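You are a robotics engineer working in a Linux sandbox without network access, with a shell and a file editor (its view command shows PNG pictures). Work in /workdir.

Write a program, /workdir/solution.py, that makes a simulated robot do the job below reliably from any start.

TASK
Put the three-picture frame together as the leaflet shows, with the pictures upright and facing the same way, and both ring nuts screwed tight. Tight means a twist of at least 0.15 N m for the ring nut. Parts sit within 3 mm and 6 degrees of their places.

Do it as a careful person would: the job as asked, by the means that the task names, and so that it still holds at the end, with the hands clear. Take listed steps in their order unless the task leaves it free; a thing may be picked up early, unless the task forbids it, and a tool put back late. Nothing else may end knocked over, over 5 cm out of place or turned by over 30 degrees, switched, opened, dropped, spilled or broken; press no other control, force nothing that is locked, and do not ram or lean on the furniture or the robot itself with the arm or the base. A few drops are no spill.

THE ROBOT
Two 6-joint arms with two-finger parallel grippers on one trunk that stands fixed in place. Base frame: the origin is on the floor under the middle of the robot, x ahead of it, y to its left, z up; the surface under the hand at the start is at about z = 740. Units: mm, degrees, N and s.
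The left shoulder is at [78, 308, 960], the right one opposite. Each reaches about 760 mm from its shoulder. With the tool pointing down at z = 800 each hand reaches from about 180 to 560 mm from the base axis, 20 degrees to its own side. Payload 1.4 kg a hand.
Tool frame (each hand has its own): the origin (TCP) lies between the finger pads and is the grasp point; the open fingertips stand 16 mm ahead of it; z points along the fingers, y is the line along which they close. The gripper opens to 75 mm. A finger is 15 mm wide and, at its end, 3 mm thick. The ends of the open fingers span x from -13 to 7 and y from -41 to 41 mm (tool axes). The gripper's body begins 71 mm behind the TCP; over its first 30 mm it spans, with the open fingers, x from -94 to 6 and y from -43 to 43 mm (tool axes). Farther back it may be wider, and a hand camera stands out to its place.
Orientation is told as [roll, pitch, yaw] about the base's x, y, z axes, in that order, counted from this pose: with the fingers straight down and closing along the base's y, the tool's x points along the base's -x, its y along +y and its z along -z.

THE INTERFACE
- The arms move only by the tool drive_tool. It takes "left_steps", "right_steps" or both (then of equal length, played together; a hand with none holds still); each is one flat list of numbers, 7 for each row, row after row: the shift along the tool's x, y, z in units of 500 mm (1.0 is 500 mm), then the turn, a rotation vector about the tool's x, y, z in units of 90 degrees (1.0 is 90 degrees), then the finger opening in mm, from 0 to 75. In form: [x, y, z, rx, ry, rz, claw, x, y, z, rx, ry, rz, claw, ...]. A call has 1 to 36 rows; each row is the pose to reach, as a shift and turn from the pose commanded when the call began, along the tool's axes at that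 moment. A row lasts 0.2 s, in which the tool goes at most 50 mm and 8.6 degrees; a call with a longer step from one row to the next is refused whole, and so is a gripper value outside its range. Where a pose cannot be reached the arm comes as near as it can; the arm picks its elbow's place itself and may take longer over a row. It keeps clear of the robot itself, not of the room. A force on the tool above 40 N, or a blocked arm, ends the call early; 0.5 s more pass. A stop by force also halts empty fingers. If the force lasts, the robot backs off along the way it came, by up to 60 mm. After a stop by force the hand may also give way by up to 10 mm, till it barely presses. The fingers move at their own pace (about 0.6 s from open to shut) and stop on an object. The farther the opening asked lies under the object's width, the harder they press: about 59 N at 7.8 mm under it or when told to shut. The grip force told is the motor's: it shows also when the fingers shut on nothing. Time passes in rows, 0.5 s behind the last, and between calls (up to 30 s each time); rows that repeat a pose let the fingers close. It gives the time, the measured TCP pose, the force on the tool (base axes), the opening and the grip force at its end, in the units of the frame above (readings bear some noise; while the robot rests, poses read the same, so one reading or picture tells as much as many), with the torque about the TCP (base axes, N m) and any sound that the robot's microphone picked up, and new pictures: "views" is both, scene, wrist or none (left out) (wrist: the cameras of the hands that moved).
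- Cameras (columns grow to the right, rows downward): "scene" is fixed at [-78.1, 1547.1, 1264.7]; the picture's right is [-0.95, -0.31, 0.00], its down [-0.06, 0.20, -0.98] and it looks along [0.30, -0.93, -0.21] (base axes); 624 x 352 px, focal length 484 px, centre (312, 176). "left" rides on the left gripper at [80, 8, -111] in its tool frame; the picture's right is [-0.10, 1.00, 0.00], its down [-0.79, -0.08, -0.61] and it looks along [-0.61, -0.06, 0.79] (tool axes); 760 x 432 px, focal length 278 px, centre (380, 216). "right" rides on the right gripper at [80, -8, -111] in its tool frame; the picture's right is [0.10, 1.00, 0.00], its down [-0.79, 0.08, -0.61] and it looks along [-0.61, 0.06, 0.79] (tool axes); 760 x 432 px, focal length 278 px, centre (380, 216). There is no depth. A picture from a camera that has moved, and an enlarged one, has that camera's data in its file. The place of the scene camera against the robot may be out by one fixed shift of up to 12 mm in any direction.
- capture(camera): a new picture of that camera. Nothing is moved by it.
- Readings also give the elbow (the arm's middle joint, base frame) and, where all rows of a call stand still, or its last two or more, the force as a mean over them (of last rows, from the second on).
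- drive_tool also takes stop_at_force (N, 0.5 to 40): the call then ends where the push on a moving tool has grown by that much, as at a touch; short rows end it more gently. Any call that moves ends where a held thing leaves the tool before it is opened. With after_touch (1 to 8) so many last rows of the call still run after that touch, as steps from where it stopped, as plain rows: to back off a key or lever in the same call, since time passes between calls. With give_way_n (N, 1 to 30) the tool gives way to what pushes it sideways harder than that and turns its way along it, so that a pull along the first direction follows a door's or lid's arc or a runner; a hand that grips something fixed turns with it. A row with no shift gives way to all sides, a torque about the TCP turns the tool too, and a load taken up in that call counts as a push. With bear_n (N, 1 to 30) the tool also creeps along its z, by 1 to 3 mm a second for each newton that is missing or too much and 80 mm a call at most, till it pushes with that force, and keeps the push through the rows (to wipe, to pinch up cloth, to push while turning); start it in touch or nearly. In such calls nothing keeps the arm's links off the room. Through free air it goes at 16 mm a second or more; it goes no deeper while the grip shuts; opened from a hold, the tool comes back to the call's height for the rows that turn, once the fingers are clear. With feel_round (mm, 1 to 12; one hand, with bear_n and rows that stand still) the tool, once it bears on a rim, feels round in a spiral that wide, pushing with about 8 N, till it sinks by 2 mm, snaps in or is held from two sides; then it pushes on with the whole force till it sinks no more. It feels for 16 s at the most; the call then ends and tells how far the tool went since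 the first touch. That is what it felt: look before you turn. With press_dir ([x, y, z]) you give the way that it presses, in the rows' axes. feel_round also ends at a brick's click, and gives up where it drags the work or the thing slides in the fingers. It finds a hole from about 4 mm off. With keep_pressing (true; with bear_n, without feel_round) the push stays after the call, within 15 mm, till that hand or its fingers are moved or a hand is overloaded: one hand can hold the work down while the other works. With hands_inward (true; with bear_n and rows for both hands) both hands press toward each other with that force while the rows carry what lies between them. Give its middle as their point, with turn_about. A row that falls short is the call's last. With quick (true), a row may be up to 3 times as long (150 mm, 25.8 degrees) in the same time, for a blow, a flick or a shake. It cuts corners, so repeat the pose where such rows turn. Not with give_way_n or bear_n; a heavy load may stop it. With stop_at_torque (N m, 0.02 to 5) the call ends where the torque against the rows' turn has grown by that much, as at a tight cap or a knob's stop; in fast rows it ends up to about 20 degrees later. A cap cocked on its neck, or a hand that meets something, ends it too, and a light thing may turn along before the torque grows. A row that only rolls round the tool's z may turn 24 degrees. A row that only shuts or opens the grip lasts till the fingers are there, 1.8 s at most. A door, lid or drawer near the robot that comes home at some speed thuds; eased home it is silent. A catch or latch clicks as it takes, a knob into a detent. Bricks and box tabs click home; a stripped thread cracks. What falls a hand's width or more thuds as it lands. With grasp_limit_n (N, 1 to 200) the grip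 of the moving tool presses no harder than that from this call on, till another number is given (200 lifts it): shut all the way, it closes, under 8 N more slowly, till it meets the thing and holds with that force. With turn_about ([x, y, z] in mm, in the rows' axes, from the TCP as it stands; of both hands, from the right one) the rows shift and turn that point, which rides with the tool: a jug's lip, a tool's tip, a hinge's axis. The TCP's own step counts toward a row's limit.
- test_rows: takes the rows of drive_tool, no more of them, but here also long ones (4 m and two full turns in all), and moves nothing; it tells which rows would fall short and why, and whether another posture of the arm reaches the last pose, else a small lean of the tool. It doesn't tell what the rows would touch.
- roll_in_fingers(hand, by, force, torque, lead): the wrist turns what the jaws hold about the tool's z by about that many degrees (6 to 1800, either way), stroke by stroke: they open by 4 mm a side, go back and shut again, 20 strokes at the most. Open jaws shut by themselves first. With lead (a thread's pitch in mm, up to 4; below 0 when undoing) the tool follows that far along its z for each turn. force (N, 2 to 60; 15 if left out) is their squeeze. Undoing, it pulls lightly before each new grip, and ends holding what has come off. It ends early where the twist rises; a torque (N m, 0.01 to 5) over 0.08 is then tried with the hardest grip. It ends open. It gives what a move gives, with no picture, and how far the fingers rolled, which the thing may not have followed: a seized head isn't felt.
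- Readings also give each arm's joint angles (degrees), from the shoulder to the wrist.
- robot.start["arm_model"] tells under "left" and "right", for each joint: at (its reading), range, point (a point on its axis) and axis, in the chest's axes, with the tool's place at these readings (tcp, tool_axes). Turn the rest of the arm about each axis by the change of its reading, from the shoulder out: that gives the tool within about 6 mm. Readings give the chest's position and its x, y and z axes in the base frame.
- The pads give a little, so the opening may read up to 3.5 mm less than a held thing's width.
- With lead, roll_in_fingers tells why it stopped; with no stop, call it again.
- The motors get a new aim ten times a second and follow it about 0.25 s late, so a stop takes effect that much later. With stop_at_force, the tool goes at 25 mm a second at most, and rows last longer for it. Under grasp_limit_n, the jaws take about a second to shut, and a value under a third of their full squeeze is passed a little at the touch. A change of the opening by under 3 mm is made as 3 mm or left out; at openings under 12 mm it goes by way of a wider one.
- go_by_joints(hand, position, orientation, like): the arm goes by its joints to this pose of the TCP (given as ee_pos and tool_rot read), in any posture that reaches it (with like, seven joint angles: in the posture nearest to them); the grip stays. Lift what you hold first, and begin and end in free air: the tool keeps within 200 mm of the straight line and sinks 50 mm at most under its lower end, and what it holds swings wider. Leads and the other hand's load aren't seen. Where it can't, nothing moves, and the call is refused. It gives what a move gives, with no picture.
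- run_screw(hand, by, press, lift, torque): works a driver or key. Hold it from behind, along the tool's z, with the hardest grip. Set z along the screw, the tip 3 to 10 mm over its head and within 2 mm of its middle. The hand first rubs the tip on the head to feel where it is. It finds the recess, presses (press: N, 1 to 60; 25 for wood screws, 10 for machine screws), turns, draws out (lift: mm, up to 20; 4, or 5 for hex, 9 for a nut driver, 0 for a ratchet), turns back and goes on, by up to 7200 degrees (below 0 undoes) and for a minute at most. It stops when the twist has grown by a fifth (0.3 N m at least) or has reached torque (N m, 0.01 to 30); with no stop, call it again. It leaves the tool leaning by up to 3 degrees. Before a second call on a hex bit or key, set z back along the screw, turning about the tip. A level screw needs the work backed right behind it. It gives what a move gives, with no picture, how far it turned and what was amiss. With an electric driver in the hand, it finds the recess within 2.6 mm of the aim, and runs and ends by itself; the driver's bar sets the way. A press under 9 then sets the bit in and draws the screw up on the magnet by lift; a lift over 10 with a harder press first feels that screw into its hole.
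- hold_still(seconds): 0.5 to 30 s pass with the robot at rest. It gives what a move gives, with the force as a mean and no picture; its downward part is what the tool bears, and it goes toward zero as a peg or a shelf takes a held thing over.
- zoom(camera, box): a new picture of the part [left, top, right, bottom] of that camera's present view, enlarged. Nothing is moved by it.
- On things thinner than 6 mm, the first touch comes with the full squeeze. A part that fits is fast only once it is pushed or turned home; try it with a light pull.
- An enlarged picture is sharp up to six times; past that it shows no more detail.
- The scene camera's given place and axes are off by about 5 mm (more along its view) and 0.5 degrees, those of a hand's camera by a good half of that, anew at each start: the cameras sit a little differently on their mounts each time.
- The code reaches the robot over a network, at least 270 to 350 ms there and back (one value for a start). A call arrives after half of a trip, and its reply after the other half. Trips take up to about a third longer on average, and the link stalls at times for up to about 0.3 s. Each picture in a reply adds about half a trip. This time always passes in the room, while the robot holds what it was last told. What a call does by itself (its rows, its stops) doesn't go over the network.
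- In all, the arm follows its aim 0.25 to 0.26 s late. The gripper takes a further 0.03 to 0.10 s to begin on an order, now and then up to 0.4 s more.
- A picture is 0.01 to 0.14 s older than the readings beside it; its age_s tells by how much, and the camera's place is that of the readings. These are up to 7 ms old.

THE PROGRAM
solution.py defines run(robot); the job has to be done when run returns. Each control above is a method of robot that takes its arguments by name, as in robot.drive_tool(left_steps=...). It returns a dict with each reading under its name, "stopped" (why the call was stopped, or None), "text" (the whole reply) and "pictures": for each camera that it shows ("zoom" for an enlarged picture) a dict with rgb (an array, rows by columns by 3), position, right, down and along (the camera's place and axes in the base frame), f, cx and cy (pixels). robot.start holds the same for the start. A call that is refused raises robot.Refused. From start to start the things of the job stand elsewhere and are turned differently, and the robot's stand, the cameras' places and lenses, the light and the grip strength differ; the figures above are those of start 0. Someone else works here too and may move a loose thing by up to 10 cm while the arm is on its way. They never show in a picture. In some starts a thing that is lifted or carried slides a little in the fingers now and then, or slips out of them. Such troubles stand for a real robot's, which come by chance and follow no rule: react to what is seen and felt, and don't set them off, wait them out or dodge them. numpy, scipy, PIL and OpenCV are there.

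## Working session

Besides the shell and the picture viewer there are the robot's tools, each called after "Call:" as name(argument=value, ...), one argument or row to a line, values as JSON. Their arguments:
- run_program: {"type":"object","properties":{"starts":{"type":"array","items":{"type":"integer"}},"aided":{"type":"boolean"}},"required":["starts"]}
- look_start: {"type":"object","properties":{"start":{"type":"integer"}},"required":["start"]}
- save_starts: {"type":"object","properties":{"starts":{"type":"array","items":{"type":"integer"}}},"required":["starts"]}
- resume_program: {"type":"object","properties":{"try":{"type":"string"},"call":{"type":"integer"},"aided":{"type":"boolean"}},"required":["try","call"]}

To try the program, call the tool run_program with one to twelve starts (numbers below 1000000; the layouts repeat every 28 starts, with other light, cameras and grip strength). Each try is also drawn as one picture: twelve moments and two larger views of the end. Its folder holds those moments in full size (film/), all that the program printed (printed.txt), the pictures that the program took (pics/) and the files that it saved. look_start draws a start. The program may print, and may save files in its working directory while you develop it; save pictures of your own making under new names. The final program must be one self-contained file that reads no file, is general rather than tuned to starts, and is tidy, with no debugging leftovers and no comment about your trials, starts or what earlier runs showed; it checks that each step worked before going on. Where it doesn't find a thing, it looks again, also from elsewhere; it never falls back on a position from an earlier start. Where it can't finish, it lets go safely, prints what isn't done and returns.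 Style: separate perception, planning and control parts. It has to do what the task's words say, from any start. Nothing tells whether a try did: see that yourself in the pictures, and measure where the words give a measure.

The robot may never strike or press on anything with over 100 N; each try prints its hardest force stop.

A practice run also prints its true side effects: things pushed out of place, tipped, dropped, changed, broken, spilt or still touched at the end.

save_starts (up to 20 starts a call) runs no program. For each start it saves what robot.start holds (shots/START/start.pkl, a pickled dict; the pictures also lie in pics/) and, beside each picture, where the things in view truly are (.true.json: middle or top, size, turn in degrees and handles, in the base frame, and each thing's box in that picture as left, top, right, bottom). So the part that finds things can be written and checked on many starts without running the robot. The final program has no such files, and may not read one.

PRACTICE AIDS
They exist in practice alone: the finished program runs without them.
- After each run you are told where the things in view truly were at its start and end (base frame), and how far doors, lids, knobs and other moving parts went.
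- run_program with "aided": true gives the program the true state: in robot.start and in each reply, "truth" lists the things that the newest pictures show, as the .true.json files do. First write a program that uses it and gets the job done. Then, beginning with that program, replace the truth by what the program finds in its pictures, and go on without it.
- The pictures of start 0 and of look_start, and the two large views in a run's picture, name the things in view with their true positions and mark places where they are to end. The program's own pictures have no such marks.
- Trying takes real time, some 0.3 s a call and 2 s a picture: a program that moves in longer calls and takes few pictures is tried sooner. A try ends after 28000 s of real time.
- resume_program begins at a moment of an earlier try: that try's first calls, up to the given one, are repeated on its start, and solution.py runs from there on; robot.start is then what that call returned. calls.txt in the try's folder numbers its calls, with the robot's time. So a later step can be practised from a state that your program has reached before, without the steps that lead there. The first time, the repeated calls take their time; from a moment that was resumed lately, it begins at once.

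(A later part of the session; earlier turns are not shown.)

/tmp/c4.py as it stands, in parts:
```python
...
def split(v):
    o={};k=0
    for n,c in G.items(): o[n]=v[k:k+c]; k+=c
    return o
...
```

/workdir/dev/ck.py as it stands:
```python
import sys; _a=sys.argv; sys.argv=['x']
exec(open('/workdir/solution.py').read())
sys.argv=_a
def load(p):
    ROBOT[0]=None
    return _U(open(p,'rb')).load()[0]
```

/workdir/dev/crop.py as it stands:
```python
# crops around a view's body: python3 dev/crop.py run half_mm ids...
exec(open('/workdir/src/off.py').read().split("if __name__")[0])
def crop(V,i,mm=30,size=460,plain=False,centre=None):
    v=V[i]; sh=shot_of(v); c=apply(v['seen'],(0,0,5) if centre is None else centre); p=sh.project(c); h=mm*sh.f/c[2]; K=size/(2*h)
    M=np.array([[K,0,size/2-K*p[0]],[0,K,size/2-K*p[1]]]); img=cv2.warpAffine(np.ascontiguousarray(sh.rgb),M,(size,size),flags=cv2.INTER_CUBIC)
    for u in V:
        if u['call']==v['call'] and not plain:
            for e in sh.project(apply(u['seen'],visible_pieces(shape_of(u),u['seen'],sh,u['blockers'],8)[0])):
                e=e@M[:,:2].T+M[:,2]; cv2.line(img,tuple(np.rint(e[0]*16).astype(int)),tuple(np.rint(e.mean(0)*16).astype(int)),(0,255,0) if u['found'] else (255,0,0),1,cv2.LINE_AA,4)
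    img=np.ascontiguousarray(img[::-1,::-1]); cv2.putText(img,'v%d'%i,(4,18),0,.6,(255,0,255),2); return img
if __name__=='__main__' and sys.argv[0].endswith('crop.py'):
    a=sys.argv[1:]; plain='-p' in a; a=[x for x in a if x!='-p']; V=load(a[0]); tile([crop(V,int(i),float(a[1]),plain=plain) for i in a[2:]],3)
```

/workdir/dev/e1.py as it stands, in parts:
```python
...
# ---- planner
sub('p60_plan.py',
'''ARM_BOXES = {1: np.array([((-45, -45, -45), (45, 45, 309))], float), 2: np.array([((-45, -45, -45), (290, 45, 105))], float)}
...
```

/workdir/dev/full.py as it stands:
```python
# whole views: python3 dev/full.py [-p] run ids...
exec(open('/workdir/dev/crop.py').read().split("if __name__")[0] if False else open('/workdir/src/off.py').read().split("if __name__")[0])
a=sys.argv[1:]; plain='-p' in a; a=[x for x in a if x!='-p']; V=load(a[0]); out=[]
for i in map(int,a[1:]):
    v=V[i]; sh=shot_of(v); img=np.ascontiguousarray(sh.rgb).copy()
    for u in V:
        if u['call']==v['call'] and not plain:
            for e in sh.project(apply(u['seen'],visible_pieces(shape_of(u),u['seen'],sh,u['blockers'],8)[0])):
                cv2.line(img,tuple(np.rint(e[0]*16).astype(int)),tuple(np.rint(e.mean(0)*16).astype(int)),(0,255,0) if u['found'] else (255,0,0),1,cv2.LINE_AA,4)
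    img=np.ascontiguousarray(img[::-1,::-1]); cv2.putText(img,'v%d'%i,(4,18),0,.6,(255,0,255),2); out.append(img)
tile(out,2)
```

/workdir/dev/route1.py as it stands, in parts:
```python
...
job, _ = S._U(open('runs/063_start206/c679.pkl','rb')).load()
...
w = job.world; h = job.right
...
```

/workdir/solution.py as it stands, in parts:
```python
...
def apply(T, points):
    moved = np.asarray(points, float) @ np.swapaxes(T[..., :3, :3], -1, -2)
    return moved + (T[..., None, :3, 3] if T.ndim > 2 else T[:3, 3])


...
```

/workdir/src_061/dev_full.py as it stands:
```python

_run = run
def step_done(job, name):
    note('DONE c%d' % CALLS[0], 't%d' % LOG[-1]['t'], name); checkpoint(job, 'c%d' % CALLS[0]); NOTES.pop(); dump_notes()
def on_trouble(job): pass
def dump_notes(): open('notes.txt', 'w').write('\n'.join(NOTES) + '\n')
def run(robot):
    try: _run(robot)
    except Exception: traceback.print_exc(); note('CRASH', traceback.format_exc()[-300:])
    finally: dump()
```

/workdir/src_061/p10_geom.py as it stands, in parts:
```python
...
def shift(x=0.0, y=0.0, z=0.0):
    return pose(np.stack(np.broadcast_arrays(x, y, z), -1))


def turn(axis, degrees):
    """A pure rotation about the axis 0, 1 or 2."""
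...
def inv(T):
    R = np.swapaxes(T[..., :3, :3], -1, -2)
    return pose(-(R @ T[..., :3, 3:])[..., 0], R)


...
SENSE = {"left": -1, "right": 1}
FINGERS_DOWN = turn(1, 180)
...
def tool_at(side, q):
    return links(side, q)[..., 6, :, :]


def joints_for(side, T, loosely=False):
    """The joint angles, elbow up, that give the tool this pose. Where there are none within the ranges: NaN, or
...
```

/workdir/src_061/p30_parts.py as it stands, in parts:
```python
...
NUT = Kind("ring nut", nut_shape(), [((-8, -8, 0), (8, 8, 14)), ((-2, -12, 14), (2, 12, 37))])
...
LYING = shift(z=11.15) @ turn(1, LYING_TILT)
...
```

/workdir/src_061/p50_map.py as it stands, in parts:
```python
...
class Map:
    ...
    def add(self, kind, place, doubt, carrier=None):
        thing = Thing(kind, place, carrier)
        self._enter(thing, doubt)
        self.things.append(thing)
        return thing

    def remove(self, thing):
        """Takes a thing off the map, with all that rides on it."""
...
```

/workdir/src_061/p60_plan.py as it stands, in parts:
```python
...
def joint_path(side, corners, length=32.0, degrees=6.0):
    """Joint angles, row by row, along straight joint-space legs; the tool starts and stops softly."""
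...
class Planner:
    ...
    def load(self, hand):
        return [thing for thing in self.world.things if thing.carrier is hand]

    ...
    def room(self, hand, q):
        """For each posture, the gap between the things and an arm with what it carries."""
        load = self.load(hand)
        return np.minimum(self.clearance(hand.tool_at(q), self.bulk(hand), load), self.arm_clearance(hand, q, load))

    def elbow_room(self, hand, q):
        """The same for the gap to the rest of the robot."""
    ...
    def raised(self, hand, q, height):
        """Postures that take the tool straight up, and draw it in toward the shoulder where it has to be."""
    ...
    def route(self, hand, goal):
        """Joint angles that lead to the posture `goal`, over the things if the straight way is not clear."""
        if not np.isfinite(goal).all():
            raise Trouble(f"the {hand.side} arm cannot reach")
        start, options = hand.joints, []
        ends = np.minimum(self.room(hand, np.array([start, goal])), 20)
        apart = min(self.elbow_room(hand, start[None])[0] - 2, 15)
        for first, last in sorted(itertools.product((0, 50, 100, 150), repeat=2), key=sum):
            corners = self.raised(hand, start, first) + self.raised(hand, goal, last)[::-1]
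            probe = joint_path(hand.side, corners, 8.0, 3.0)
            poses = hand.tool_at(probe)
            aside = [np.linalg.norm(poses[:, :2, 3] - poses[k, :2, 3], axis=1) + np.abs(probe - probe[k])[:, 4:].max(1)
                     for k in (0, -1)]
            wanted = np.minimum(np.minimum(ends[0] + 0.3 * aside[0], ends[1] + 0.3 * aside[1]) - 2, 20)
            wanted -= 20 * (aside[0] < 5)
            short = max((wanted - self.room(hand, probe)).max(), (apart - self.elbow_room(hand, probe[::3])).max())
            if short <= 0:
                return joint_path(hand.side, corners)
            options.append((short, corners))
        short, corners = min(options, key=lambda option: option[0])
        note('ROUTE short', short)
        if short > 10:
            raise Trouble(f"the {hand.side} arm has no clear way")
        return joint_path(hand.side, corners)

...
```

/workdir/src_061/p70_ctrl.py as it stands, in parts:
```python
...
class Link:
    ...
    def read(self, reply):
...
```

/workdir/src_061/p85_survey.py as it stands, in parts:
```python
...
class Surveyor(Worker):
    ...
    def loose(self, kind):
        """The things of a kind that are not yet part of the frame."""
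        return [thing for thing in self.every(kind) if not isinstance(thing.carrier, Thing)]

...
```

```bash
cd /workdir && grep -h 'ROUTE short' runs/05[4-9]*/notes.txt runs/06*/notes.txt | awk '{printf "%d\n", $3}' | sort -n | uniq -c | tr '\n' ';'; echo; cat > dev/route2.py <<'E'
exec(open('/workdir/dev/route1.py').read().split('for call in')[0])
P = job.planner
def short_of(hand, corners, start, goal):
    ends = np.minimum(P.room(hand, np.array([start, goal])), 20)
    apart = min(P.elbow_room(hand, start[None])[0] - 2, 15)
    probe = joint_path(hand.side, corners, 8.0, 3.0)
    poses = hand.tool_at(probe)
    aside = [np.linalg.norm(poses[:, :2, 3] - poses[k, :2, 3], axis=1) + np.abs(probe - probe[k])[:, 4:].max(1) for k in (0, -1)]
    wanted = np.minimum(np.minimum(ends[0] + 0.3 * aside[0], ends[1] + 0.3 * aside[1]) - 2, 20)
    wanted -= 20 * (aside[0] < 5)
    s = wanted - P.room(hand, probe)
    return max(s.max(), (apart - P.elbow_room(hand, probe[::3])).max()), poses[s.argmax(), :3, 3]
for call in (706, 764, 827):
    e = [l for l in L if l['call'] <= call and l['side']=='right'][-1]
    el = [l for l in L if l['call'] <= call and l['side']=='left'][-1]
    h.reading = e['q']; h.opening = e['w']; job.left.reading = el['q']
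    v = [v for v in V if v['call'] <= call and v['name']=='ring nut'][-1]
    for n in job.loose(NUT): w.remove(n)
    nut = w.add(NUT, inv(h.pose) @ h.camera @ v['seen'], np.eye(6), h)
    for yaw in (135, 165, 300):
        place = shift(370, -50.8, 740) @ turn(2, yaw) @ LYING
        goal = h.joints_for(shift(z=20) @ place @ inv(nut.place)); start = h.joints
        over = joints_for(h.side, shift(330, -250, 1030) @ FINGERS_DOWN)
        out = []
        for a, b, via in ((150,150,[]), (200,200,[]), (250,250,[]), (150,250,[]), (250,150,[]), (100,100,[over]), (150,150,[over]), (200, 200, [over])):
            c = P.raised(h, start, a) + via + P.raised(h, goal, b)[::-1]
            s, where = short_of(h, c, start, goal)
            out.append('%d/%d%s(%d,%d) %.0f' % (a, b, 'v' * len(via), len(P.raised(h, start, a)), len(P.raised(h, goal, b)), s))
        print(call, yaw, *out)
E
python3 dev/route2.py
```

```text
      9 0;      1 1;      1 2;      3 3;      6 4;      7 5;     11 6;      3 7;      4 11;      2 17;      3 18;      2 23;      4 56;      3 57;      2 58;      1 73;      2 76;      1 83;
numpy/linalg/_linalg.py:2431: RuntimeWarning: invalid value encountered in det
  r = _umath_linalg.det(a, signature=signature)
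Traceback (most recent call last):
  File "/workdir/dev/route2.py", line 27, in <module>
    s, where = short_of(h, c, start, goal)
               ~~~~~~~~^^^^^^^^^^^^^^^^^^^
  File "/workdir/dev/route2.py", line 6, in short_of
    probe = joint_path(hand.side, corners, 8.0, 3.0)
  File "/workdir/solution.py", line 1088, in joint_path
    steps = offset(tool_at(side, fine[:-1]), tool_at(side, fine[1:]))
  File "/workdir/solution.py", line 62, in offset
    return np.concatenate([D[..., :3, 3], Rotation.from_matrix(D[..., :3, :3]).as_rotvec(degrees=True)], -1)
                                          ~~~~~~~~~~~~~~~~~~~~^^^^^^^^^^^^^^^^
  File "scipy/spatial/transform/_rotation.pyx", line 1159, in scipy.spatial.transform._rotation.Rotation.from_matrix
numpy.linalg.LinAlgError: SVD did not converge
```

```bash
cd /workdir && sed -i 's/shift(330, -250, 1030)/shift(330, -250, 1000)/; s/^        out = \[\]/        out = []\n        if not np.isfinite(goal).all(): continue/' dev/route2.py && python3 dev/route2.py; grep -l 'ROUTE short [5-9][0-9]' runs/05[4-9]*/notes.txt runs/06*/notes.txt
```

```text
706 135 150/150(7,1) 33 200/200(9,1) 26 250/250(11,1) 16 150/250(7,1) 33 250/150(11,1) 16 100/100v(5,5) -2 150/150v(7,1) 8 200/200v(9,1) 8
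706 165 150/150(7,7) 1 200/200(9,1) 28 250/250(11,1) 19 150/250(7,1) 29 250/150(11,7) -3 100/100v(5,5) -3 150/150v(7,7) -3 200/200v(9,1) 6
706 300 150/150(7,7) 1 200/200(9,9) -3 250/250(11,11) -3 150/250(7,11) -3 250/150(11,7) -3 100/100v(5,5) -3 150/150v(7,7) -3 200/200v(9,9) -3
764 135 150/150(7,7) 18 200/200(9,1) 35 250/250(11,1) 13 150/250(7,1) 30 250/150(11,7) -2 100/100v(5,5) -2 150/150v(7,7) -2 200/200v(9,1) 8
764 165 150/150(7,7) 14 200/200(9,9) -5 250/250(11,1) 17 150/250(7,1) 28 250/150(11,7) -5 100/100v(5,5) -5 150/150v(7,7) -5 200/200v(9,9) -5
764 300 150/150(7,7) 8 200/200(9,9) -5 250/250(11,11) -5 150/250(7,11) -5 250/150(11,7) -5 100/100v(5,5) -5 150/150v(7,7) -5 200/200v(9,9) -5
827 135 150/150(7,1) 30 200/200(9,1) 34 250/250(11,1) 16 150/250(7,1) 30 250/150(11,1) 16 100/100v(5,5) -2 150/150v(7,1) 8 200/200v(9,1) 8
827 165 150/150(7,7) 17 200/200(9,9) -4 250/250(11,1) 14 150/250(7,1) 29 250/150(11,7) -4 100/100v(5,5) -4 150/150v(7,7) -4 200/200v(9,9) -4
827 300 150/150(7,7) 6 200/200(9,9) -4 250/250(11,11) -4 150/250(7,11) -4 250/150(11,7) -4 100/100v(5,5) -4 150/150v(7,7) -4 200/200v(9,9) -4
runs/055_start156/notes.txt
runs/059_start184/notes.txt
```

```bash
cd /workdir && python3 - <<'E'
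import sys; sys.path.insert(0,'dev'); from sub import *
sub('p60_plan.py', '''        """Joint angles that lead to the posture `goal`, over the things if the straight way is not clear."""''',
 '''        """Joint angles that lead to the posture `goal`: over the things if the straight way is not clear, and by way
        of a high posture if that is not enough."""''',
 '''        for first, last in sorted(itertools.product((0, 50, 100, 150), repeat=2), key=sum):
            corners = self.raised(hand, start, first) + self.raised(hand, goal, last)[::-1]
''', '''        rises = sorted(itertools.product((0, 50, 100, 150), repeat=2), key=sum)
        overhead = joints_for(hand.side, shift(330, -250 * SENSE[hand.side], 1000) @ FINGERS_DOWN)
        for between, (first, last) in itertools.product(([], [overhead]), rises):
            corners = self.raised(hand, start, first) + between + self.raised(hand, goal, last)[::-1]
''')
E
./mk.sh src/dev_truth.py src/dev_full.py && python3 dev/route1.py | grep -c fail; W=200 ./nt 063_start207 > /tmp/l207.txt; grep -n 'TROUBLE\|DONE\|swing' /tmp/l207.txt | tail -8; n=$(grep -n TROUBLE /tmp/l207.txt | head -1 | cut -d: -f1); sed -n "$((n-30)),$((n+2))p" /tmp/l207.txt | cut -c1-150
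```

```text
0
249:DONE c567 t1083 running down the right ring nut
272:DONE c636 t1219 putting on the left ring nut
273:swing left 60.00 -110.00 10.00
331:TROUBLE c814 the ring nut does not run down its rod 
348:swing left 60.00 -110.00 10.00
411:DONE c923 t1858 tightening the left ring nut
412:swing right 90.00 -60.00 15.00
487:DONE c1023 t2034 tightening the right ring nut
  nut z 88.64 slip -0 1 ([515.0, 112.0, 884.0], 60.0, 0) ([515.0, -29.0, 856.0], 90.0, 0)
  nut z 88.64 slip 0 1 ([515.0, 112.0, 884.0], 60.0, 0) ([515.0, -29.0, 856.0], 90.0, 0)
  nut z 88.65 slip -0 1 ([515.0, 112.0, 884.0], 60.0, 0) ([515.0, -29.0, 856.0], 90.0, 0)
  nut z 88.66 slip 0 1 ([515.0, 112.0, 884.0], 60.0, 0) ([515.0, -29.0, 856.0], 90.0, 0)
  nut z 88.66 slip -0 1 ([515.0, 112.0, 884.0], 61.0, 0) ([515.0, -29.0, 856.0], 90.0, 0)
  nut z 88.65 slip -0 1 ([515.0, 112.0, 884.0], 60.0, 0) ([515.0, -29.0, 856.0], 90.0, 0)
  nut z 88.65 slip 0 1 ([515.0, 112.0, 884.0], 61.0, 0) ([515.0, -29.0, 856.0], 90.0, 0)
  nut z 88.65 slip 0 1 ([515.0, 112.0, 884.0], 61.0, 0) ([515.0, -29.0, 856.0], 90.0, 0)
  nut z 88.66 slip 0 1 ([515.0, 112.0, 884.0], 61.0, 0) ([515.0, -29.0, 856.0], 90.0, 0)
  nut z 88.66 slip 0 1 ([515.0, 112.0, 884.0], 61.0, 0) ([515.0, -29.0, 856.0], 90.0, 0)
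  nut z 88.66 slip -0 1 ([515.0, 112.0, 884.0], 61.0, 0) ([515.0, -29.0, 856.0], 90.0, 0)
  nut z 88.65 slip 0 1 ([515.0, 112.0, 884.0], 61.0, 0) ([515.0, -29.0, 856.0], 90.0, 0)
  nut z 88.64 slip -0 1 ([515.0, 112.0, 884.0], 61.0, 0) ([515.0, -29.0, 856.0], 90.0, 0)
  nut z 88.66 slip 0 1 ([515.0, 112.0, 884.0], 61.0, 0) ([515.0, -29.0, 856.0], 90.0, 0)
  nut z 88.67 slip 0 1 ([515.0, 112.0, 884.0], 61.0, 0) ([515.0, -29.0, 856.0], 90.0, 0)
  nut z 88.66 slip -0 1 ([515.0, 112.0, 884.0], 61.0, 0) ([515.0, -29.0, 856.0], 90.0, 0)
  nut z 88.66 slip 0 1 ([515.0, 112.0, 884.0], 61.0, 0) ([515.0, -29.0, 856.0], 90.0, 0)
  nut z 88.66 slip 0 1 ([515.0, 112.0, 884.0], 61.0, 0) ([515.0, -29.0, 856.0], 90.0, 0)
  nut z 88.66 slip 0 1 ([515.0, 112.0, 884.0], 61.0, 0) ([515.0, -29.0, 856.0], 90.0, 0)
  nut z 88.66 slip -0 1 ([515.0, 112.0, 884.0], 61.0, 0) ([515.0, -29.0, 856.0], 90.0, 0)
  nut z 88.65 slip 0 1 ([515.0, 112.0, 884.0], 61.0, 0) ([515.0, -29.0, 856.0], 90.0, 0)
  nut z 88.65 slip -0 1 ([515.0, 112.0, 884.0], 61.0, 0) ([515.0, -29.0, 856.0], 90.0, 0)
  nut z 88.67 slip 0 1 ([515.0, 112.0, 884.0], 61.0, 0) ([515.0, -29.0, 856.0], 90.0, 0)
  nut z 88.67 slip -0 1 ([515.0, 112.0, 884.0], 61.0, 0) ([515.0, -29.0, 856.0], 90.0, 0)
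  nut z 88.67 slip 0 1 ([515.0, 112.0, 884.0], 61.0, 0) ([515.0, -29.0, 856.0], 90.0, 0)
  nut z 88.67 slip -0 1 ([515.0, 112.0, 884.0], 61.0, 0) ([515.0, -29.0, 856.0], 90.0, 0)
  nut z 88.66 slip -0 1 ([515.0, 112.0, 884.0], 61.0, 0) ([515.0, -29.0, 856.0], 90.0, 0)
  nut z 88.66 slip 0 1 ([515.0, 112.0, 884.0], 61.0, 0) ([515.0, -29.0, 856.0], 90.0, 0)
  nut z 88.67 slip 0 1 ([515.0, 112.0, 884.0], 61.0, 0) ([515.0, -29.0, 856.0], 90.0, 0)
  nut z 88.66 slip 0 1 ([515.0, 112.0, 884.0], 61.0, 0) ([515.0, -29.0, 856.0], 90.0, 0)
TROUBLE c814 the ring nut does not run down its rod 
ROUTE short 2.85
ORIENT left False 0 0.93/37 0.84/37 0.99/3 0.00/0 0.51/4 0.95/8 tilt 0.0
```

```bash
cd /workdir && sed -n "273,298p" /tmp/l207.txt | cut -c1-150; sed -n "346,362p" /tmp/l207.txt | cut -c1-150; python3 - <<'E'
import pickle, numpy as np
np.set_printoptions(precision=1, suppress=True, linewidth=200)
L = pickle.load(open('/workdir/runs/063_start207/log.pkl','rb'))
for l in L:
    if 660 <= l['call'] <= 700: print(l['call'], l['side'], l['q'], l['w'], l['g'], l['F'], l['M'])
E
```

```text
swing left 60.00 -110.00 10.00
  nut z 91.68 slip 3 1 ([515.0, 111.0, 887.0], 97.0, 0) ([515.0, -30.0, 856.0], 90.0, 0)
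  nut z 91.52 slip -0 1 ([515.0, 111.0, 887.0], 97.0, 0) ([515.0, -30.0, 856.0], 90.0, 0)
  nut z 91.62 slip 0 1 ([515.0, 111.0, 887.0], 97.0, 0) ([515.0, -30.0, 856.0], 90.0, 0)
    twist -110.00 0.09 15.40
  nut z 91.02 slip -1 1 ([515.0, 111.0, 887.0], -74.0, 0) ([515.0, -30.0, 856.0], 90.0, 0)
    twist -110.00 0.09 15.00
  nut z 90.45 slip -15 1 ([515.0, 111.0, 886.0], 100.0, 0) ([515.0, -30.0, 856.0], 90.0, 0)
    twist -110.00 0.11 15.40
  nut z 90.03 slip -4 1 ([515.0, 112.0, 886.0], -73.0, 0) ([515.0, -29.0, 856.0], 90.0, 0)
    twist -110.00 0.07 15.40
  nut z 89.59 slip -11 1 ([515.0, 112.0, 885.0], 106.0, 0) ([515.0, -30.0, 856.0], 90.0, 0)
    twist -110.00 0.07 15.40
  nut z 89.14 slip -11 1 ([515.0, 112.0, 885.0], -75.0, 0) ([515.0, -30.0, 856.0], 90.0, 0)
    twist -110.00 0.06 15.40
  nut z 88.79 slip -10 1 ([515.0, 112.0, 885.0], 104.0, 0) ([515.0, -29.0, 856.0], 90.0, 0)
    twist -110.00 0.06 15.40
  nut z 88.38 slip -8 1 ([515.0, 111.0, 884.0], -73.0, 0) ([515.0, -30.0, 856.0], 90.0, 0)
    twist -110.00 0.04 14.70
  nut z 87.95 slip -13 1 ([515.0, 112.0, 884.0], 103.0, 0) ([515.0, -29.0, 856.0], 90.0, 0)
  nut z 88.10 slip -44 1 ([515.0, 112.0, 884.0], 60.0, 0) ([515.0, -29.0, 856.0], 90.0, 0)
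STOP 705 stopped in row 1 (left hand): the held thing left the tool; the commanded pose is now the measured one
  nut z 88.32 slip 0 1 ([515.0, 112.0, 884.0], 60.0, 0) ([515.0, -29.0, 856.0], 90.0, 0)
  nut z 88.45 slip 0 1 ([515.0, 112.0, 884.0], 60.0, 0) ([515.0, -29.0, 856.0], 90.0, 0)
  nut z 88.53 slip -0 1 ([515.0, 112.0, 884.0], 60.0, 0) ([515.0, -29.0, 856.0], 90.0, 0)
  nut z 88.58 slip 0 1 ([515.0, 112.0, 884.0], 60.0, 0) ([515.0, -29.0, 856.0], 90.0, 0)
ORIENT right False 10 0.93/41 0.97/33 0.98/5 0.99/4 0.98/5 0.00/0 tilt 0.1
ORIENT right False 0 0.95/37 0.89/36 0.98/5 0.99/4 0.98/5 0.00/0 tilt 0.0
swing left 60.00 -110.00 10.00
  nut z 88.44 slip -1 1 ([515.0, 112.0, 884.0], 61.0, 0) ([515.0, -29.0, 856.0], 90.0, 0)
  nut z 88.35 slip -0 1 ([515.0, 112.0, 884.0], 61.0, 0) ([515.0, -29.0, 856.0], 90.0, 0)
  nut z 88.45 slip 1 1 ([515.0, 112.0, 884.0], 61.0, 0) ([515.0, -29.0, 856.0], 90.0, 0)
    twist -110.00 0.10 15.70
  nut z 87.75 slip 0 1 ([515.0, 112.0, 883.0], -109.0, 0) ([515.0, -29.0, 856.0], 90.0, 0)
    twist -5.00 0.11 15.00
    twist -15.00 0.04 15.00
    twist -25.00 0.05 15.00
    twist -35.00 0.08 15.00
    twist -45.00 0.11 15.00
    twist -55.00 0.08 15.00
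    twist -65.00 0.05 15.00
    twist -75.00 0.10 15.00
    twist -85.00 0.06 15.00
660 left [21.7 49.8 51.2 72.3 99.7 82.3] 15.7 31.2 [2.5, -1.7, 0.5] [-0.09, 0.09, 0.02]
662 left [ 25.3  50.   50.8  72.9  79.6 -84.6] 15.4 30.4 [2.4, -1.5, 1.1] [0.07, -0.01, 0.11]
663 left [ 25.2  50.   50.8  73.   79.3 -84.9] 44.5 0.0 [2.3, -1.7, 1.5] [0.06, -0.03, 0.09]
666 left [21.8 49.7 51.  72.6 99.5 81.6] 44.5 0.1 [-2.2, 0.6, -1.3] [-0.06, 0.03, -0.06]
667 left [21.6 50.  50.9 72.5 99.6 81.9] 15.4 31.0 [-2.8, 1.6, -0.2] [-0.03, -0.07, -0.02]
669 left [ 25.1  50.3  50.3  73.3  79.5 -84.9] 15.4 30.9 [-4.4, 2.0, -0.2] [-0.05, -0.05, 0.07]
670 left [ 25.2  50.3  50.2  73.5  79.5 -85.2] 44.5 0.0 [3.5, -0.9, 1.4] [0.07, 0.02, 0.0]
673 left [21.9 49.7 51.7 72.4 99.6 81.7] 44.5 0.0 [-4.8, 2.5, -1.6] [-0.03, -0.01, -0.07]
674 left [21.8 49.7 51.  72.2 99.7 82.1] 15.4 31.3 [3.1, -0.7, 1.6] [0.02, 0.06, -0.03]
676 left [ 25.1  49.3  51.7  72.7  79.5 -85.1] 15.4 30.1 [-7.2, 3.7, -0.3] [0.01, -0.09, 0.07]
677 left [ 25.2  49.4  51.4  73.   79.6 -85.2] 44.2 0.1 [-6.0, 2.5, -1.8] [0.03, -0.06, 0.06]
680 left [21.9 49.7 51.6 71.9 99.6 82. ] 44.2 0.2 [6.1, -3.2, 1.0] [-0.03, 0.03, -0.07]
681 left [21.9 49.6 51.4 72.4 99.6 82.2] 15.4 26.6 [-0.1, -1.0, 0.5] [-0.04, 0.04, -0.09]
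683 left [ 25.1  50.   50.8  73.1  79.6 -84.8] 15.4 31.5 [-8.0, 4.8, -2.6] [0.01, -0.09, 0.06]
684 left [ 25.1  50.2  50.6  73.1  79.6 -85. ] 44.2 0.0 [3.7, -1.7, 0.3] [0.02, 0.03, 0.0]
687 left [21.9 49.7 50.9 72.3 99.6 81.8] 44.2 0.0 [1.3, -0.2, 0.0] [-0.06, 0.0, -0.05]
688 left [21.9 49.7 51.6 72.1 99.7 82.5] 15.4 25.5 [-0.4, 0.8, 0.6] [-0.03, 0.0, -0.02]
690 left [ 25.1  50.1  50.9  72.9  79.8 -84.7] 15.4 31.4 [3.0, -0.4, 0.2] [-0.04, -0.07, 0.06]
691 left [ 25.1  50.1  50.9  73.2  79.5 -84.8] 44.5 0.1 [-2.6, 1.8, -1.9] [0.03, -0.01, 0.02]
694 left [22.  49.8 50.4 73.  99.6 82. ] 44.5 0.0 [-11.4, 3.7, -2.2] [-0.07, 0.0, -0.05]
695 left [21.9 50.2 50.1 73.  99.8 82.3] 14.7 31.0 [5.7, -3.5, 3.0] [0.1, 0.07, -0.02]
697 left [ 25.   49.4  51.7  72.4  79.4 -84.8] 14.7 31.1 [-7.5, 3.1, -0.8] [-0.07, 0.0, 0.04]
698 left [ 25.1  49.3  51.8  72.4  79.4 -84.9] 43.8 0.1 [-3.5, 1.4, -0.3] [0.01, -0.02, 0.03]
```

```bash
cd /workdir && python3 - <<'E'
import pickle, numpy as np
np.set_printoptions(precision=1, suppress=True, linewidth=200)
L = pickle.load(open('/workdir/runs/063_start207/log.pkl','rb'))
for l in L:
    if 700 <= l['call'] <= 730: print(l['call'], l['side'], l['q'], l['w'], l['g'], l['F'], l['M'])
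E
sed -n 700,722p runs/063_start207/calls.txt; python3 dev/full.py 2>&1 | head -5; W=200 ./nt 063_start207 -v 2>/dev/null | head -0; grep -n 'nut z 88.10' -B6 -A12 runs/063_start207/notes.txt | cut -c1-160
```

```text
701 left [22.  49.7 50.9 72.4 99.6 81.8] 43.8 0.0 [0.4, -0.2, 0.4] [-0.05, 0.0, -0.03]
702 left [22.  49.7 50.5 72.9 99.5 82.2] 3.5 53.0 [1.0, -1.3, 0.9] [0.04, 0.12, -0.02]
703 left [22.  49.7 50.9 72.7 99.5 82.2] 43.5 0.0 [2.6, -1.7, 1.3] [-0.01, 0.01, -0.06]
707 left [22.1 49.7 50.4 72.9 99.4 82.2] 3.8 33.0 [2.1, -0.7, 0.0] [0.08, 0.02, 0.0]
708 left [22.1 49.7 50.4 72.9 99.4 82.2] 43.8 0.1 [1.8, -0.7, 0.0] [0.04, 0.0, -0.02]
710 left [22.1 49.7 50.4 72.9 99.3 82.3] 3.8 31.4 [5.2, -2.1, 1.2] [0.14, 0.06, 0.05]
711 left [22.1 49.6 50.5 72.8 99.3 82.3] 43.8 0.0 [1.1, -0.1, 0.4] [0.04, -0.01, 0.01]
713 left [22.1 49.6 50.5 72.8 99.3 82.3] 3.8 32.0 [5.5, -2.2, 0.9] [0.1, 0.07, -0.01]
714 left [22.1 49.6 50.5 72.8 99.3 82.3] 43.8 0.0 [1.7, -0.8, 0.9] [0.02, 0.04, 0.0]
716 left [22.1 49.6 50.5 72.8 99.3 82.3] 3.8 32.4 [4.6, -2.9, 1.6] [0.14, 0.07, -0.01]
717 left [22.1 49.6 50.5 72.8 99.3 82.3] 43.8 0.0 [1.3, -0.4, 0.0] [0.0, -0.02, 0.0]
719 left [22.1 49.6 50.5 72.8 99.3 82.3] 3.8 32.3 [4.4, -1.7, 1.1] [0.18, 0.12, 0.01]
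720 left [22.1 49.5 50.6 72.8 99.3 82.3] 43.8 0.1 [1.9, 0.1, 0.4] [0.0, 0.0, -0.02]
722 left [22.1 49.5 50.6 72.7 99.3 82.3] 3.8 32.3 [1.2, -1.5, 0.0] [0.14, 0.03, 0.01]
723 left [22.1 49.5 50.6 72.8 99.3 82.3] 43.8 0.1 [3.2, -0.5, 0.3] [0.01, 0.02, 0.01]
725 left [22.1 49.5 50.5 72.8 99.3 82.3] 3.8 32.3 [6.5, -2.3, 1.7] [0.24, 0.04, 0.02]
726 left [22.1 49.5 50.5 72.8 99.3 82.3] 43.8 0.0 [6.3, -2.4, 1.9] [0.07, 0.04, 0.02]
728 left [22.1 49.5 50.7 72.7 99.3 82.3] 3.8 32.4 [2.0, -0.5, 0.3] [0.16, 0.08, 0.01]
729 left [22.1 49.4 50.7 72.7 99.3 82.3] 43.8 0.1 [2.7, -1.6, 0.8] [0.03, -0.02, -0.02]
700 1427.5 s drive_tool
701 1428.8 s drive_tool
702 1430.7 s drive_tool
703 1432.5 s drive_tool
704 1432.8 s zoom
705 1435.9 s drive_tool
706 1437.0 s go_by_joints
707 1438.5 s drive_tool
708 1440.2 s drive_tool
709 1440.7 s zoom
710 1444.5 s drive_tool
711 1446.2 s drive_tool
712 1446.5 s zoom
713 1450.3 s drive_tool
714 1452.2 s drive_tool
715 1452.6 s zoom
716 1456.3 s drive_tool
717 1458.2 s drive_tool
718 1458.6 s zoom
719 1462.4 s drive_tool
720 1464.1 s drive_tool
721 1464.5 s zoom
722 1468.2 s drive_tool
Traceback (most recent call last):
  File "/workdir/dev/full.py", line 3, in <module>
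    a=sys.argv[1:]; plain='-p' in a; a=[x for x in a if x!='-p']; V=load(a[0]); out=[]
                                                                         ~^^^
IndexError: list index out of range
952-  v677 l head rail z2.1 sup 0.83 26  [-0.24 -0.22 0.97 0.08 -0.08 0.08] sd [0.90 0.60 1.20 0.30 0.40 0.30] 0.0s
953-  v678 l ring nut z2.1 sup 0.81 54  [-0.51 -0.46 -0.97 0.32 0.05 -13.23] sd [0.60 0.50 0.90 0.70 0.70 18.00] 0.1s
954-  nut z 87.95 slip -13 1 ([515.0, 112.0, 884.0], 103.0, 0) ([515.0, -29.0, 856.0], 90.0, 0)
955-  v679 l foot rail z2.2 sup 0.00 0 LOST [0.00 0.00 0.00 0.00 0.00 0.00] sd [1.60 1.40 1.40 0.30 0.40 0.30] 0.0s
956-  v680 l head rail z2.2 sup 0.90 24  [-1.20 -0.76 0.16 0.06 0.24 0.19] sd [1.50 1.30 1.40 0.30 0.40 0.30] 0.2s
957-  v681 l ring nut z2.2 sup 0.72 48  [0.60 0.12 0.22 -0.28 -0.04 -44.14] sd [0.50 0.60 0.80 0.80 0.80 18.00] 0.1s
958:  nut z 88.10 slip -44 1 ([515.0, 112.0, 884.0], 60.0, 0) ([515.0, -29.0, 856.0], 90.0, 0)
959-STOP 705 stopped in row 1 (left hand): the held thing left the tool; the commanded pose is now the measured one
960-  v682 l foot rail z2.2 sup 0.00 0 LOST [0.00 0.00 0.00 0.00 0.00 0.00] sd [1.40 1.30 1.30 0.40 0.40 0.30] 0.0s
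961-  v683 l head rail z2.2 sup 0.90 24  [-0.67 -0.12 0.18 0.04 0.33 0.20] sd [1.30 1.10 1.20 0.40 0.40 0.30] 0.2s
962-  v684 l ring nut z2.2 sup 0.72 48  [0.39 0.21 0.36 -0.24 -0.08 0.21] sd [0.40 0.70 0.80 0.80 0.80 18.00] 0.1s
963-  nut z 88.32 slip 0 1 ([515.0, 112.0, 884.0], 60.0, 0) ([515.0, -29.0, 856.0], 90.0, 0)
964-  v685 l foot rail z2.2 sup 0.00 0 LOST [0.00 0.00 0.00 0.00 0.00 0.00] sd [1.40 1.30 1.40 0.40 0.40 0.30] 0.0s
965-  v686 l head rail z2.2 sup 0.91 24  [-0.42 -0.15 -0.45 0.01 0.31 0.20] sd [1.30 1.10 1.40 0.40 0.50 0.40] 0.2s
966-  v687 l ring nut z2.2 sup 0.74 48  [0.34 0.35 -0.10 -0.00 -0.05 0.41] sd [0.40 0.70 0.80 0.80 0.80 18.00] 0.1s
967-  nut z 88.45 slip 0 1 ([515.0, 112.0, 884.0], 60.0, 0) ([515.0, -29.0, 856.0], 90.0, 0)
968-  v688 l foot rail z2.2 sup 0.00 0 LOST [0.00 0.00 0.00 0.00 0.00 0.00] sd [1.50 1.30 1.40 0.40 0.40 0.40] 0.0s
969-  v689 l head rail z2.2 sup 0.90 24  [-0.67 -0.32 -0.49 -0.00 0.35 0.23] sd [1.30 1.20 1.40 0.40 0.50 0.40] 0.2s
970-  v690 l ring nut z2.2 sup 0.74 48  [0.30 0.31 -0.18 0.00 -0.08 -0.12] sd [0.40 0.70 0.80 0.80 0.80 18.00] 0.1s
```

```bash
cd /workdir && cat > dev/bite.py <<'E'
import sys; args = sys.argv[1:]
exec(open('/workdir/dev/ck.py').read())
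import glob, re
def bites(d, verbose=False):
    cks = sorted(glob.glob(d + '/c*.pkl'), key=lambda p: int(re.findall(r'c(\d+)\.pkl', p)[0]))
    job = load(cks[-1]); V = pickle.load(open(d + '/views.pkl', 'rb')); L = pickle.load(open(d + '/log.pkl', 'rb'))
    text = open(d + '/notes.txt').read().split('\n'); rows = []; seq = []
    for k, line in enumerate(text):
        if line.startswith('swing'): seq = []; rows.append((line, seq))
        if line.startswith('  nut z'):
            v = V[int(text[k - 1].split()[0][1:])]
            nut = job.world.hands[v['side']].mount @ v['seen']
            tip = apply(inv(nut), (0, 0, 16)); tipt = nut[:3, 3] + nut[:3, 2] * 7 - (0, 0, 16)
            seq.append((v['call'], tip[2], tipt[0], tipt[1]))
    return rows
if __name__ == '__main__':
  for a in args:
    for d in sorted(glob.glob('/workdir/runs/' + a + '*')):
        try: rows = bites(d)
        except Exception as e: print(d, e); continue
        for line, seq in rows:
            s = np.array(seq[2:])
            if len(s): print(d[-12:], line[6:11], 'tip z', ' '.join('%.1f' % z for z in s[:16, 1]), '| x %.1f..%.1f' % (s[:, 2].min(), s[:, 2].max()))
E
python3 dev/bite.py 063; sed -n 517,545p solution.py
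```

```text
063_start200 right tip z 6.8 6.7 7.4 6.1 5.3 5.9 5.5 6.5 6.5 7.6 | x 0.9..3.0
063_start200 left  tip z 7.7 8.4 4.5 6.5 6.7 7.2 6.9 7.6 6.3 7.5 6.5 6.9 6.1 7.2 7.0 7.4 | x -2.8..2.5
063_start200 right tip z 8.6 8.4 8.1 8.4 5.7 | x -0.2..1.7
063_start201 right tip z 6.0 6.0 6.0 5.4 5.6 4.7 5.5 5.4 6.1 6.1 7.2 | x -1.3..2.1
063_start201 left  tip z 5.6 6.0 5.2 6.0 5.9 5.3 5.9 5.9 6.0 5.2 5.9 5.3 6.2 4.8 | x -0.9..1.9
063_start201 right tip z 4.9 6.8 7.5 7.0 7.6 | x -0.6..1.2
063_start202 right tip z 7.3 6.7 6.6 6.8 6.4 7.8 7.4 7.0 6.9 7.2 7.6 7.4 7.5 6.8 | x -1.1..0.6
063_start202 left  tip z 5.6 7.3 6.9 6.6 6.5 7.0 7.3 7.0 7.3 7.2 5.5 7.5 7.1 7.4 7.7 6.7 | x -2.2..3.0
063_start202 right tip z 6.8 3.2 6.7 6.6 7.9 6.0 | x -2.1..0.2
063_start203 right tip z 6.9 6.6 6.0 6.6 5.2 6.2 5.4 5.0 4.4 6.1 5.1 | x -0.5..1.7
063_start203 left  tip z 5.8 5.9 7.3 6.7 4.9 6.9 7.7 6.9 8.2 5.4 6.9 6.5 5.3 6.8 5.8 4.5 | x -4.2..1.5
063_start203 right tip z 5.9 9.2 7.8 7.7 7.8 | x -0.5..0.5
063_start204 right tip z 3.4 5.7 7.7 7.1 6.8 7.8 7.7 8.4 7.4 7.1 | x 1.1..5.3
063_start204 left  tip z 5.5 6.3 5.5 5.9 8.2 6.3 5.5 5.7 8.2 5.4 7.4 7.9 7.7 8.2 8.1 5.0 | x -1.3..2.8
063_start204 right tip z 3.3 6.2 7.2 7.2 7.7 | x -0.9..1.6
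063_start205 right tip z 7.2 6.5 8.4 7.8 6.2 7.6 9.0 8.4 7.5 8.1 7.8 | x 1.0..3.4
063_start205 left  tip z 6.6 6.2 7.7 8.3 8.2 7.3 8.5 8.0 8.0 7.7 8.1 9.0 8.3 7.8 | x -0.6..2.9
063_start205 right tip z 6.4 7.0 8.2 7.3 | x -0.5..0.7
063_start206 right tip z 3.6 4.3 6.3 7.5 8.8 9.0 9.4 9.9 8.4 7.9 8.7 | x 0.4..3.4
063_start207 right tip z 3.9 3.8 5.0 6.4 7.1 6.2 7.8 6.9 8.5 6.9 6.8 7.0 | x -0.9..2.9
063_start207 left  tip z 14.2 11.9 11.1 8.5 9.1 12.6 9.7 9.7 12.7 12.7 15.0 15.1 15.0 15.1 15.0 15.2 | x -2.0..3.2
063_start207 left  tip z 7.7 6.5 5.5 5.8 4.7 5.6 | x -0.2..2.8
063_start207 right tip z 6.5 5.6 8.8 5.4 6.9 8.5 7.4 | x -3.4..-0.5
063_start208 right tip z 6.4 7.0 6.9 5.6 6.0 4.8 6.1 5.3 6.3 5.8 7.0 | x -1.0..1.4
063_start208 right tip z 7.6 4.1 4.3 7.9 7.9 3.6 7.4 5.7 6.8 6.4 7.1 6.9 7.5 4.3 6.5 7.5 | x -2.6..0.1
063_start208 right tip z 7.6 7.6 8.0 7.6 7.7 | x -2.2..0.5
063_start209 right tip z 5.9 5.5 6.5 7.3 7.0 6.9 6.5 7.5 7.8 8.0 7.4 | x 0.9..2.5
063_start209 left  tip z 4.8 4.1 6.5 4.7 5.7 5.6 5.4 5.0 5.5 4.2 4.1 5.4 5.4 4.4 | x -0.7..1.3
063_start209 right tip z 7.2 7.2 8.2 7.5 | x -0.6..0.5
THREAD_START = 91.2
THREAD_PITCH = 0.8
RING, RING_WIDTH, RING_THICKNESS = np.array([0, 0, 25.2]), 24.0, 4.0
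BARREL, BARREL_WIDTH = np.array([0, 0, 6.0]), 16.0


def ring_of(points, z):
    return np.c_[points, np.full(len(points), z)]


def rectangle(x, y):
    return np.array([(x, -y), (x, y), (-x, y), (-x, -y)], float)


def circle(radius, count=24):
    angles = np.arange(count) * 2 * np.pi / count
    return radius * np.c_[np.cos(angles), np.sin(angles)]


def finger_shape(opening):
    """The tips of both fingers, in the tool frame."""
    shape = Shape()
    for s in (-1, 1):
        y = s * opening / 2
        shape.mark((6.3, y, 15.1), (-5.2, y, 15.1), -EZ, -s * EY, DARK)
        shape.mark((-5.2, y, 15.1), (-24.9, y, -8.9), EX, -s * EY, DARK)
        shape.mark((6.3, y + s * 3.12, 13.1), (6.3, y + s * 8.06, -14.9), EX, s * EY, DARK)
        shape.mark((6.3, y, 15.1), (6.3, y + s * 3, 15.1), EX, EZ, DARK)
    return shape
```

```bash
cd /workdir && cat > /tmp/a.py <<'E'
exec(open('/workdir/dev/ck.py').read())
L = pickle.load(open('/workdir/runs/063_start207/log.pkl','rb'))
for l in L:
    if (638 <= l['call'] <= 656 or 694 <= l['call'] <= 703 or 850 <= l['call'] <= 862) and l['side'] == 'left': print(l['call'], l['q'], 'cmd-q', joints_for('left', l['cmd'], True) - l['q'], 'dz %.1f' % (l['cmd'][2,3] - tool_at('left', l['q'])[2,3]), 'z %.1f' % tool_at('left', l['q'])[2,3], l['w'], l['F'])
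for c in (567, 636, 923):
    j = load('/workdir/runs/063_start207/c%d.pkl' % c); print(c, j.arms[j.left].centre, j.arms[j.left].band)
E
python3 /tmp/a.py
```

```text
638 [-11.05 33.21 80.19 68.08 30.43 -98.39] cmd-q [0.18 0.51 0.03 -0.14 -0.75 -0.23] dz -2.0 z 942.8 44.2 [0.2, -0.1, -0.1]
639 [23.59 49.23 42.34 73.06 89.13 -1.28] cmd-q [0.44 0.11 0.58 -0.78 0.45 0.31] dz -3.3 z 942.3 44.2 [-11.2, 5.4, -3.5]
641 [23.33 50.67 48.18 66.88 89.04 -1.32] cmd-q [0.13 -0.69 0.70 -0.45 -0.14 0.09] dz 2.5 z 905.2 44.2 [5.1, -2.0, 1.5]
643 [23.42 50.57 50.19 64.49 88.87 -1.32] cmd-q [0.07 -1.23 0.81 -0.82 0.03 0.08] dz 6.6 z 897.3 44.2 [9.8, -4.0, 1.3]
644 [21.79 49.92 49.44 74.04 99.83 82.11] cmd-q [-0.18 0.34 0.29 -0.32 0.23 0.39] dz -4.1 z 905.0 44.2 [-7.4, 2.8, -1.8]
646 [21.71 50.28 49.50 73.69 99.89 82.53] cmd-q [-0.11 -0.03 0.23 0.02 0.17 -0.03] dz -0.9 z 901.8 15.4 [-4.0, 1.1, 0.8]
648 [25.23 49.99 50.00 73.91 79.17 -84.78] cmd-q [0.18 0.05 0.31 -0.39 -0.08 -0.63] dz -1.7 z 901.7 15.4 [-3.2, 1.3, 0.0]
649 [25.19 50.07 49.86 73.97 79.35 -85.22] cmd-q [0.22 -0.03 0.46 -0.45 -0.26 -0.20] dz -1.8 z 901.8 44.2 [-1.7, 0.7, 0.0]
652 [21.78 49.82 50.70 72.36 99.62 81.67] cmd-q [-0.20 0.13 -0.27 0.61 0.30 0.58] dz -0.0 z 900.5 44.2 [4.7, -2.1, 0.6]
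653 [21.66 49.73 50.90 72.48 99.80 82.17] cmd-q [-0.08 0.21 -0.48 0.49 0.12 0.07] dz 0.3 z 900.2 15.0 [-5.9, 1.1, 1.7]
655 [25.30 49.97 50.47 73.28 79.45 -84.80] cmd-q [0.11 0.23 -0.41 0.56 -0.39 -0.66] dz -0.2 z 899.9 15.0 [-5.3, 3.1, -0.1]
656 [25.27 49.92 50.52 73.59 79.34 -85.28] cmd-q [0.14 0.28 -0.45 0.26 -0.28 -0.19] dz -0.3 z 900.0 44.2 [-5.6, 1.8, -1.2]
694 [21.97 49.80 50.40 73.04 99.61 82.00] cmd-q [-0.15 0.33 0.11 -0.10 0.33 0.53] dz -3.3 z 901.8 44.5 [-11.4, 3.7, -2.2]
695 [21.88 50.17 50.10 73.03 99.83 82.30] cmd-q [-0.06 -0.04 0.41 -0.10 0.11 0.24] dz -1.6 z 900.1 14.7 [5.7, -3.5, 3.0]
697 [25.02 49.36 51.72 72.45 79.35 -84.82] cmd-q [0.49 0.64 -0.92 0.62 -0.22 -0.55] dz -1.2 z 899.3 14.7 [-7.5, 3.1, -0.8]
698 [25.08 49.33 51.76 72.41 79.39 -84.87] cmd-q [0.43 0.67 -0.96 0.66 -0.25 -0.50] dz -1.3 z 899.4 43.8 [-3.5, 1.4, -0.3]
701 [21.98 49.67 50.87 72.36 99.57 81.84] cmd-q [-0.16 0.46 -0.06 0.10 0.40 0.66] dz -3.7 z 900.9 43.8 [0.4, -0.2, 0.4]
702 [21.98 49.67 50.49 72.90 99.50 82.19] cmd-q [-0.15 0.46 0.33 -0.43 0.46 0.31] dz -5.4 z 902.6 3.5 [1.0, -1.3, 0.9]
703 [21.99 49.70 50.93 72.68 99.52 82.22] cmd-q [-0.16 0.43 -0.11 -0.21 0.44 0.28] dz -3.1 z 900.3 43.5 [2.6, -1.7, 1.3]
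850 [21.67 51.09 50.89 72.12 99.85 81.87] cmd-q [-0.16 0.43 -0.80 0.56 0.32 0.44] dz -0.1 z 889.0 43.5 [-9.1, 4.5, -2.7]
851 [21.69 51.11 50.22 72.51 99.88 81.91] cmd-q [-0.18 0.41 -0.13 0.17 0.29 0.40] dz -3.0 z 891.9 15.0 [1.2, -0.5, 0.4]
852 [23.09 50.75 51.10 63.56 92.66 17.60] cmd-q [0.34 -0.37 0.42 -0.13 -0.24 -0.36] dz 1.2 z 891.9 15.0 [-2.0, 0.3, -1.9]
853 [23.36 50.77 50.96 63.23 91.05 8.08] cmd-q [0.21 -0.37 0.49 -0.08 -0.25 -0.48] dz 0.8 z 892.4 15.0 [7.1, -3.0, 2.6]
854 [23.59 50.74 51.09 63.07 89.33 -1.34] cmd-q [0.21 -0.35 0.40 0.23 -0.23 -0.68] dz 1.0 z 892.1 15.0 [2.7, -1.0, 0.3]
855 [23.73 50.26 51.90 62.64 87.38 -11.08] cmd-q [0.31 0.13 -0.45 1.12 0.03 -0.56] dz 0.6 z 892.4 15.0 [3.3, -2.5, -0.6]
856 [24.02 50.40 51.76 63.20 85.79 -20.58] cmd-q [0.25 0.70 -1.11 1.13 0.01 -0.71] dz -0.9 z 891.7 15.0 [-8.4, 3.6, -2.3]
857 [24.29 50.90 50.77 64.69 84.26 -30.34] cmd-q [0.18 -0.11 -0.18 0.45 0.00 -0.66] dz 1.6 z 891.9 15.0 [-10.4, 3.6, -4.4]
858 [24.50 50.88 50.63 65.83 82.96 -39.93] cmd-q [0.15 -0.44 0.02 0.35 -0.09 -0.83] dz 3.4 z 892.5 15.0 [1.6, 0.2, -0.5]
859 [24.65 50.83 50.70 67.10 81.62 -49.90] cmd-q [0.16 -0.35 -0.21 0.40 0.06 -0.71] dz 3.8 z 892.3 15.0 [-4.1, 1.1, -2.5]
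860 [24.90 50.92 50.67 68.46 80.79 -59.72] cmd-q [0.05 0.21 -0.36 0.57 -0.07 -0.81] dz -0.2 z 891.6 15.0 [-3.9, 2.3, 0.1]
861 [24.98 51.13 50.28 70.40 79.92 -69.93] cmd-q [-0.05 0.08 -0.18 0.34 0.08 -0.61] dz 0.1 z 891.4 15.0 [-9.1, 3.9, -4.5]
862 [24.73 51.19 50.08 72.17 79.36 -79.79] cmd-q [-0.16 0.13 -0.15 0.36 0.23 -0.84] dz -0.4 z 891.7 15.0 [-2.6, -0.3, -0.7]
567 [0.08 -0.10 0.17 -0.32 -0.10 0.12] [0.49 0.72 0.47 0.61 0.46 0.40]
636 [-0.00 -0.08 0.13 -0.00 -0.27 0.16] [0.48 0.68 0.42 0.53 0.48 0.43]
923 [0.11 0.38 -0.18 0.07 -0.01 0.05] [0.47 0.53 0.54 0.39 0.47 0.49]
```

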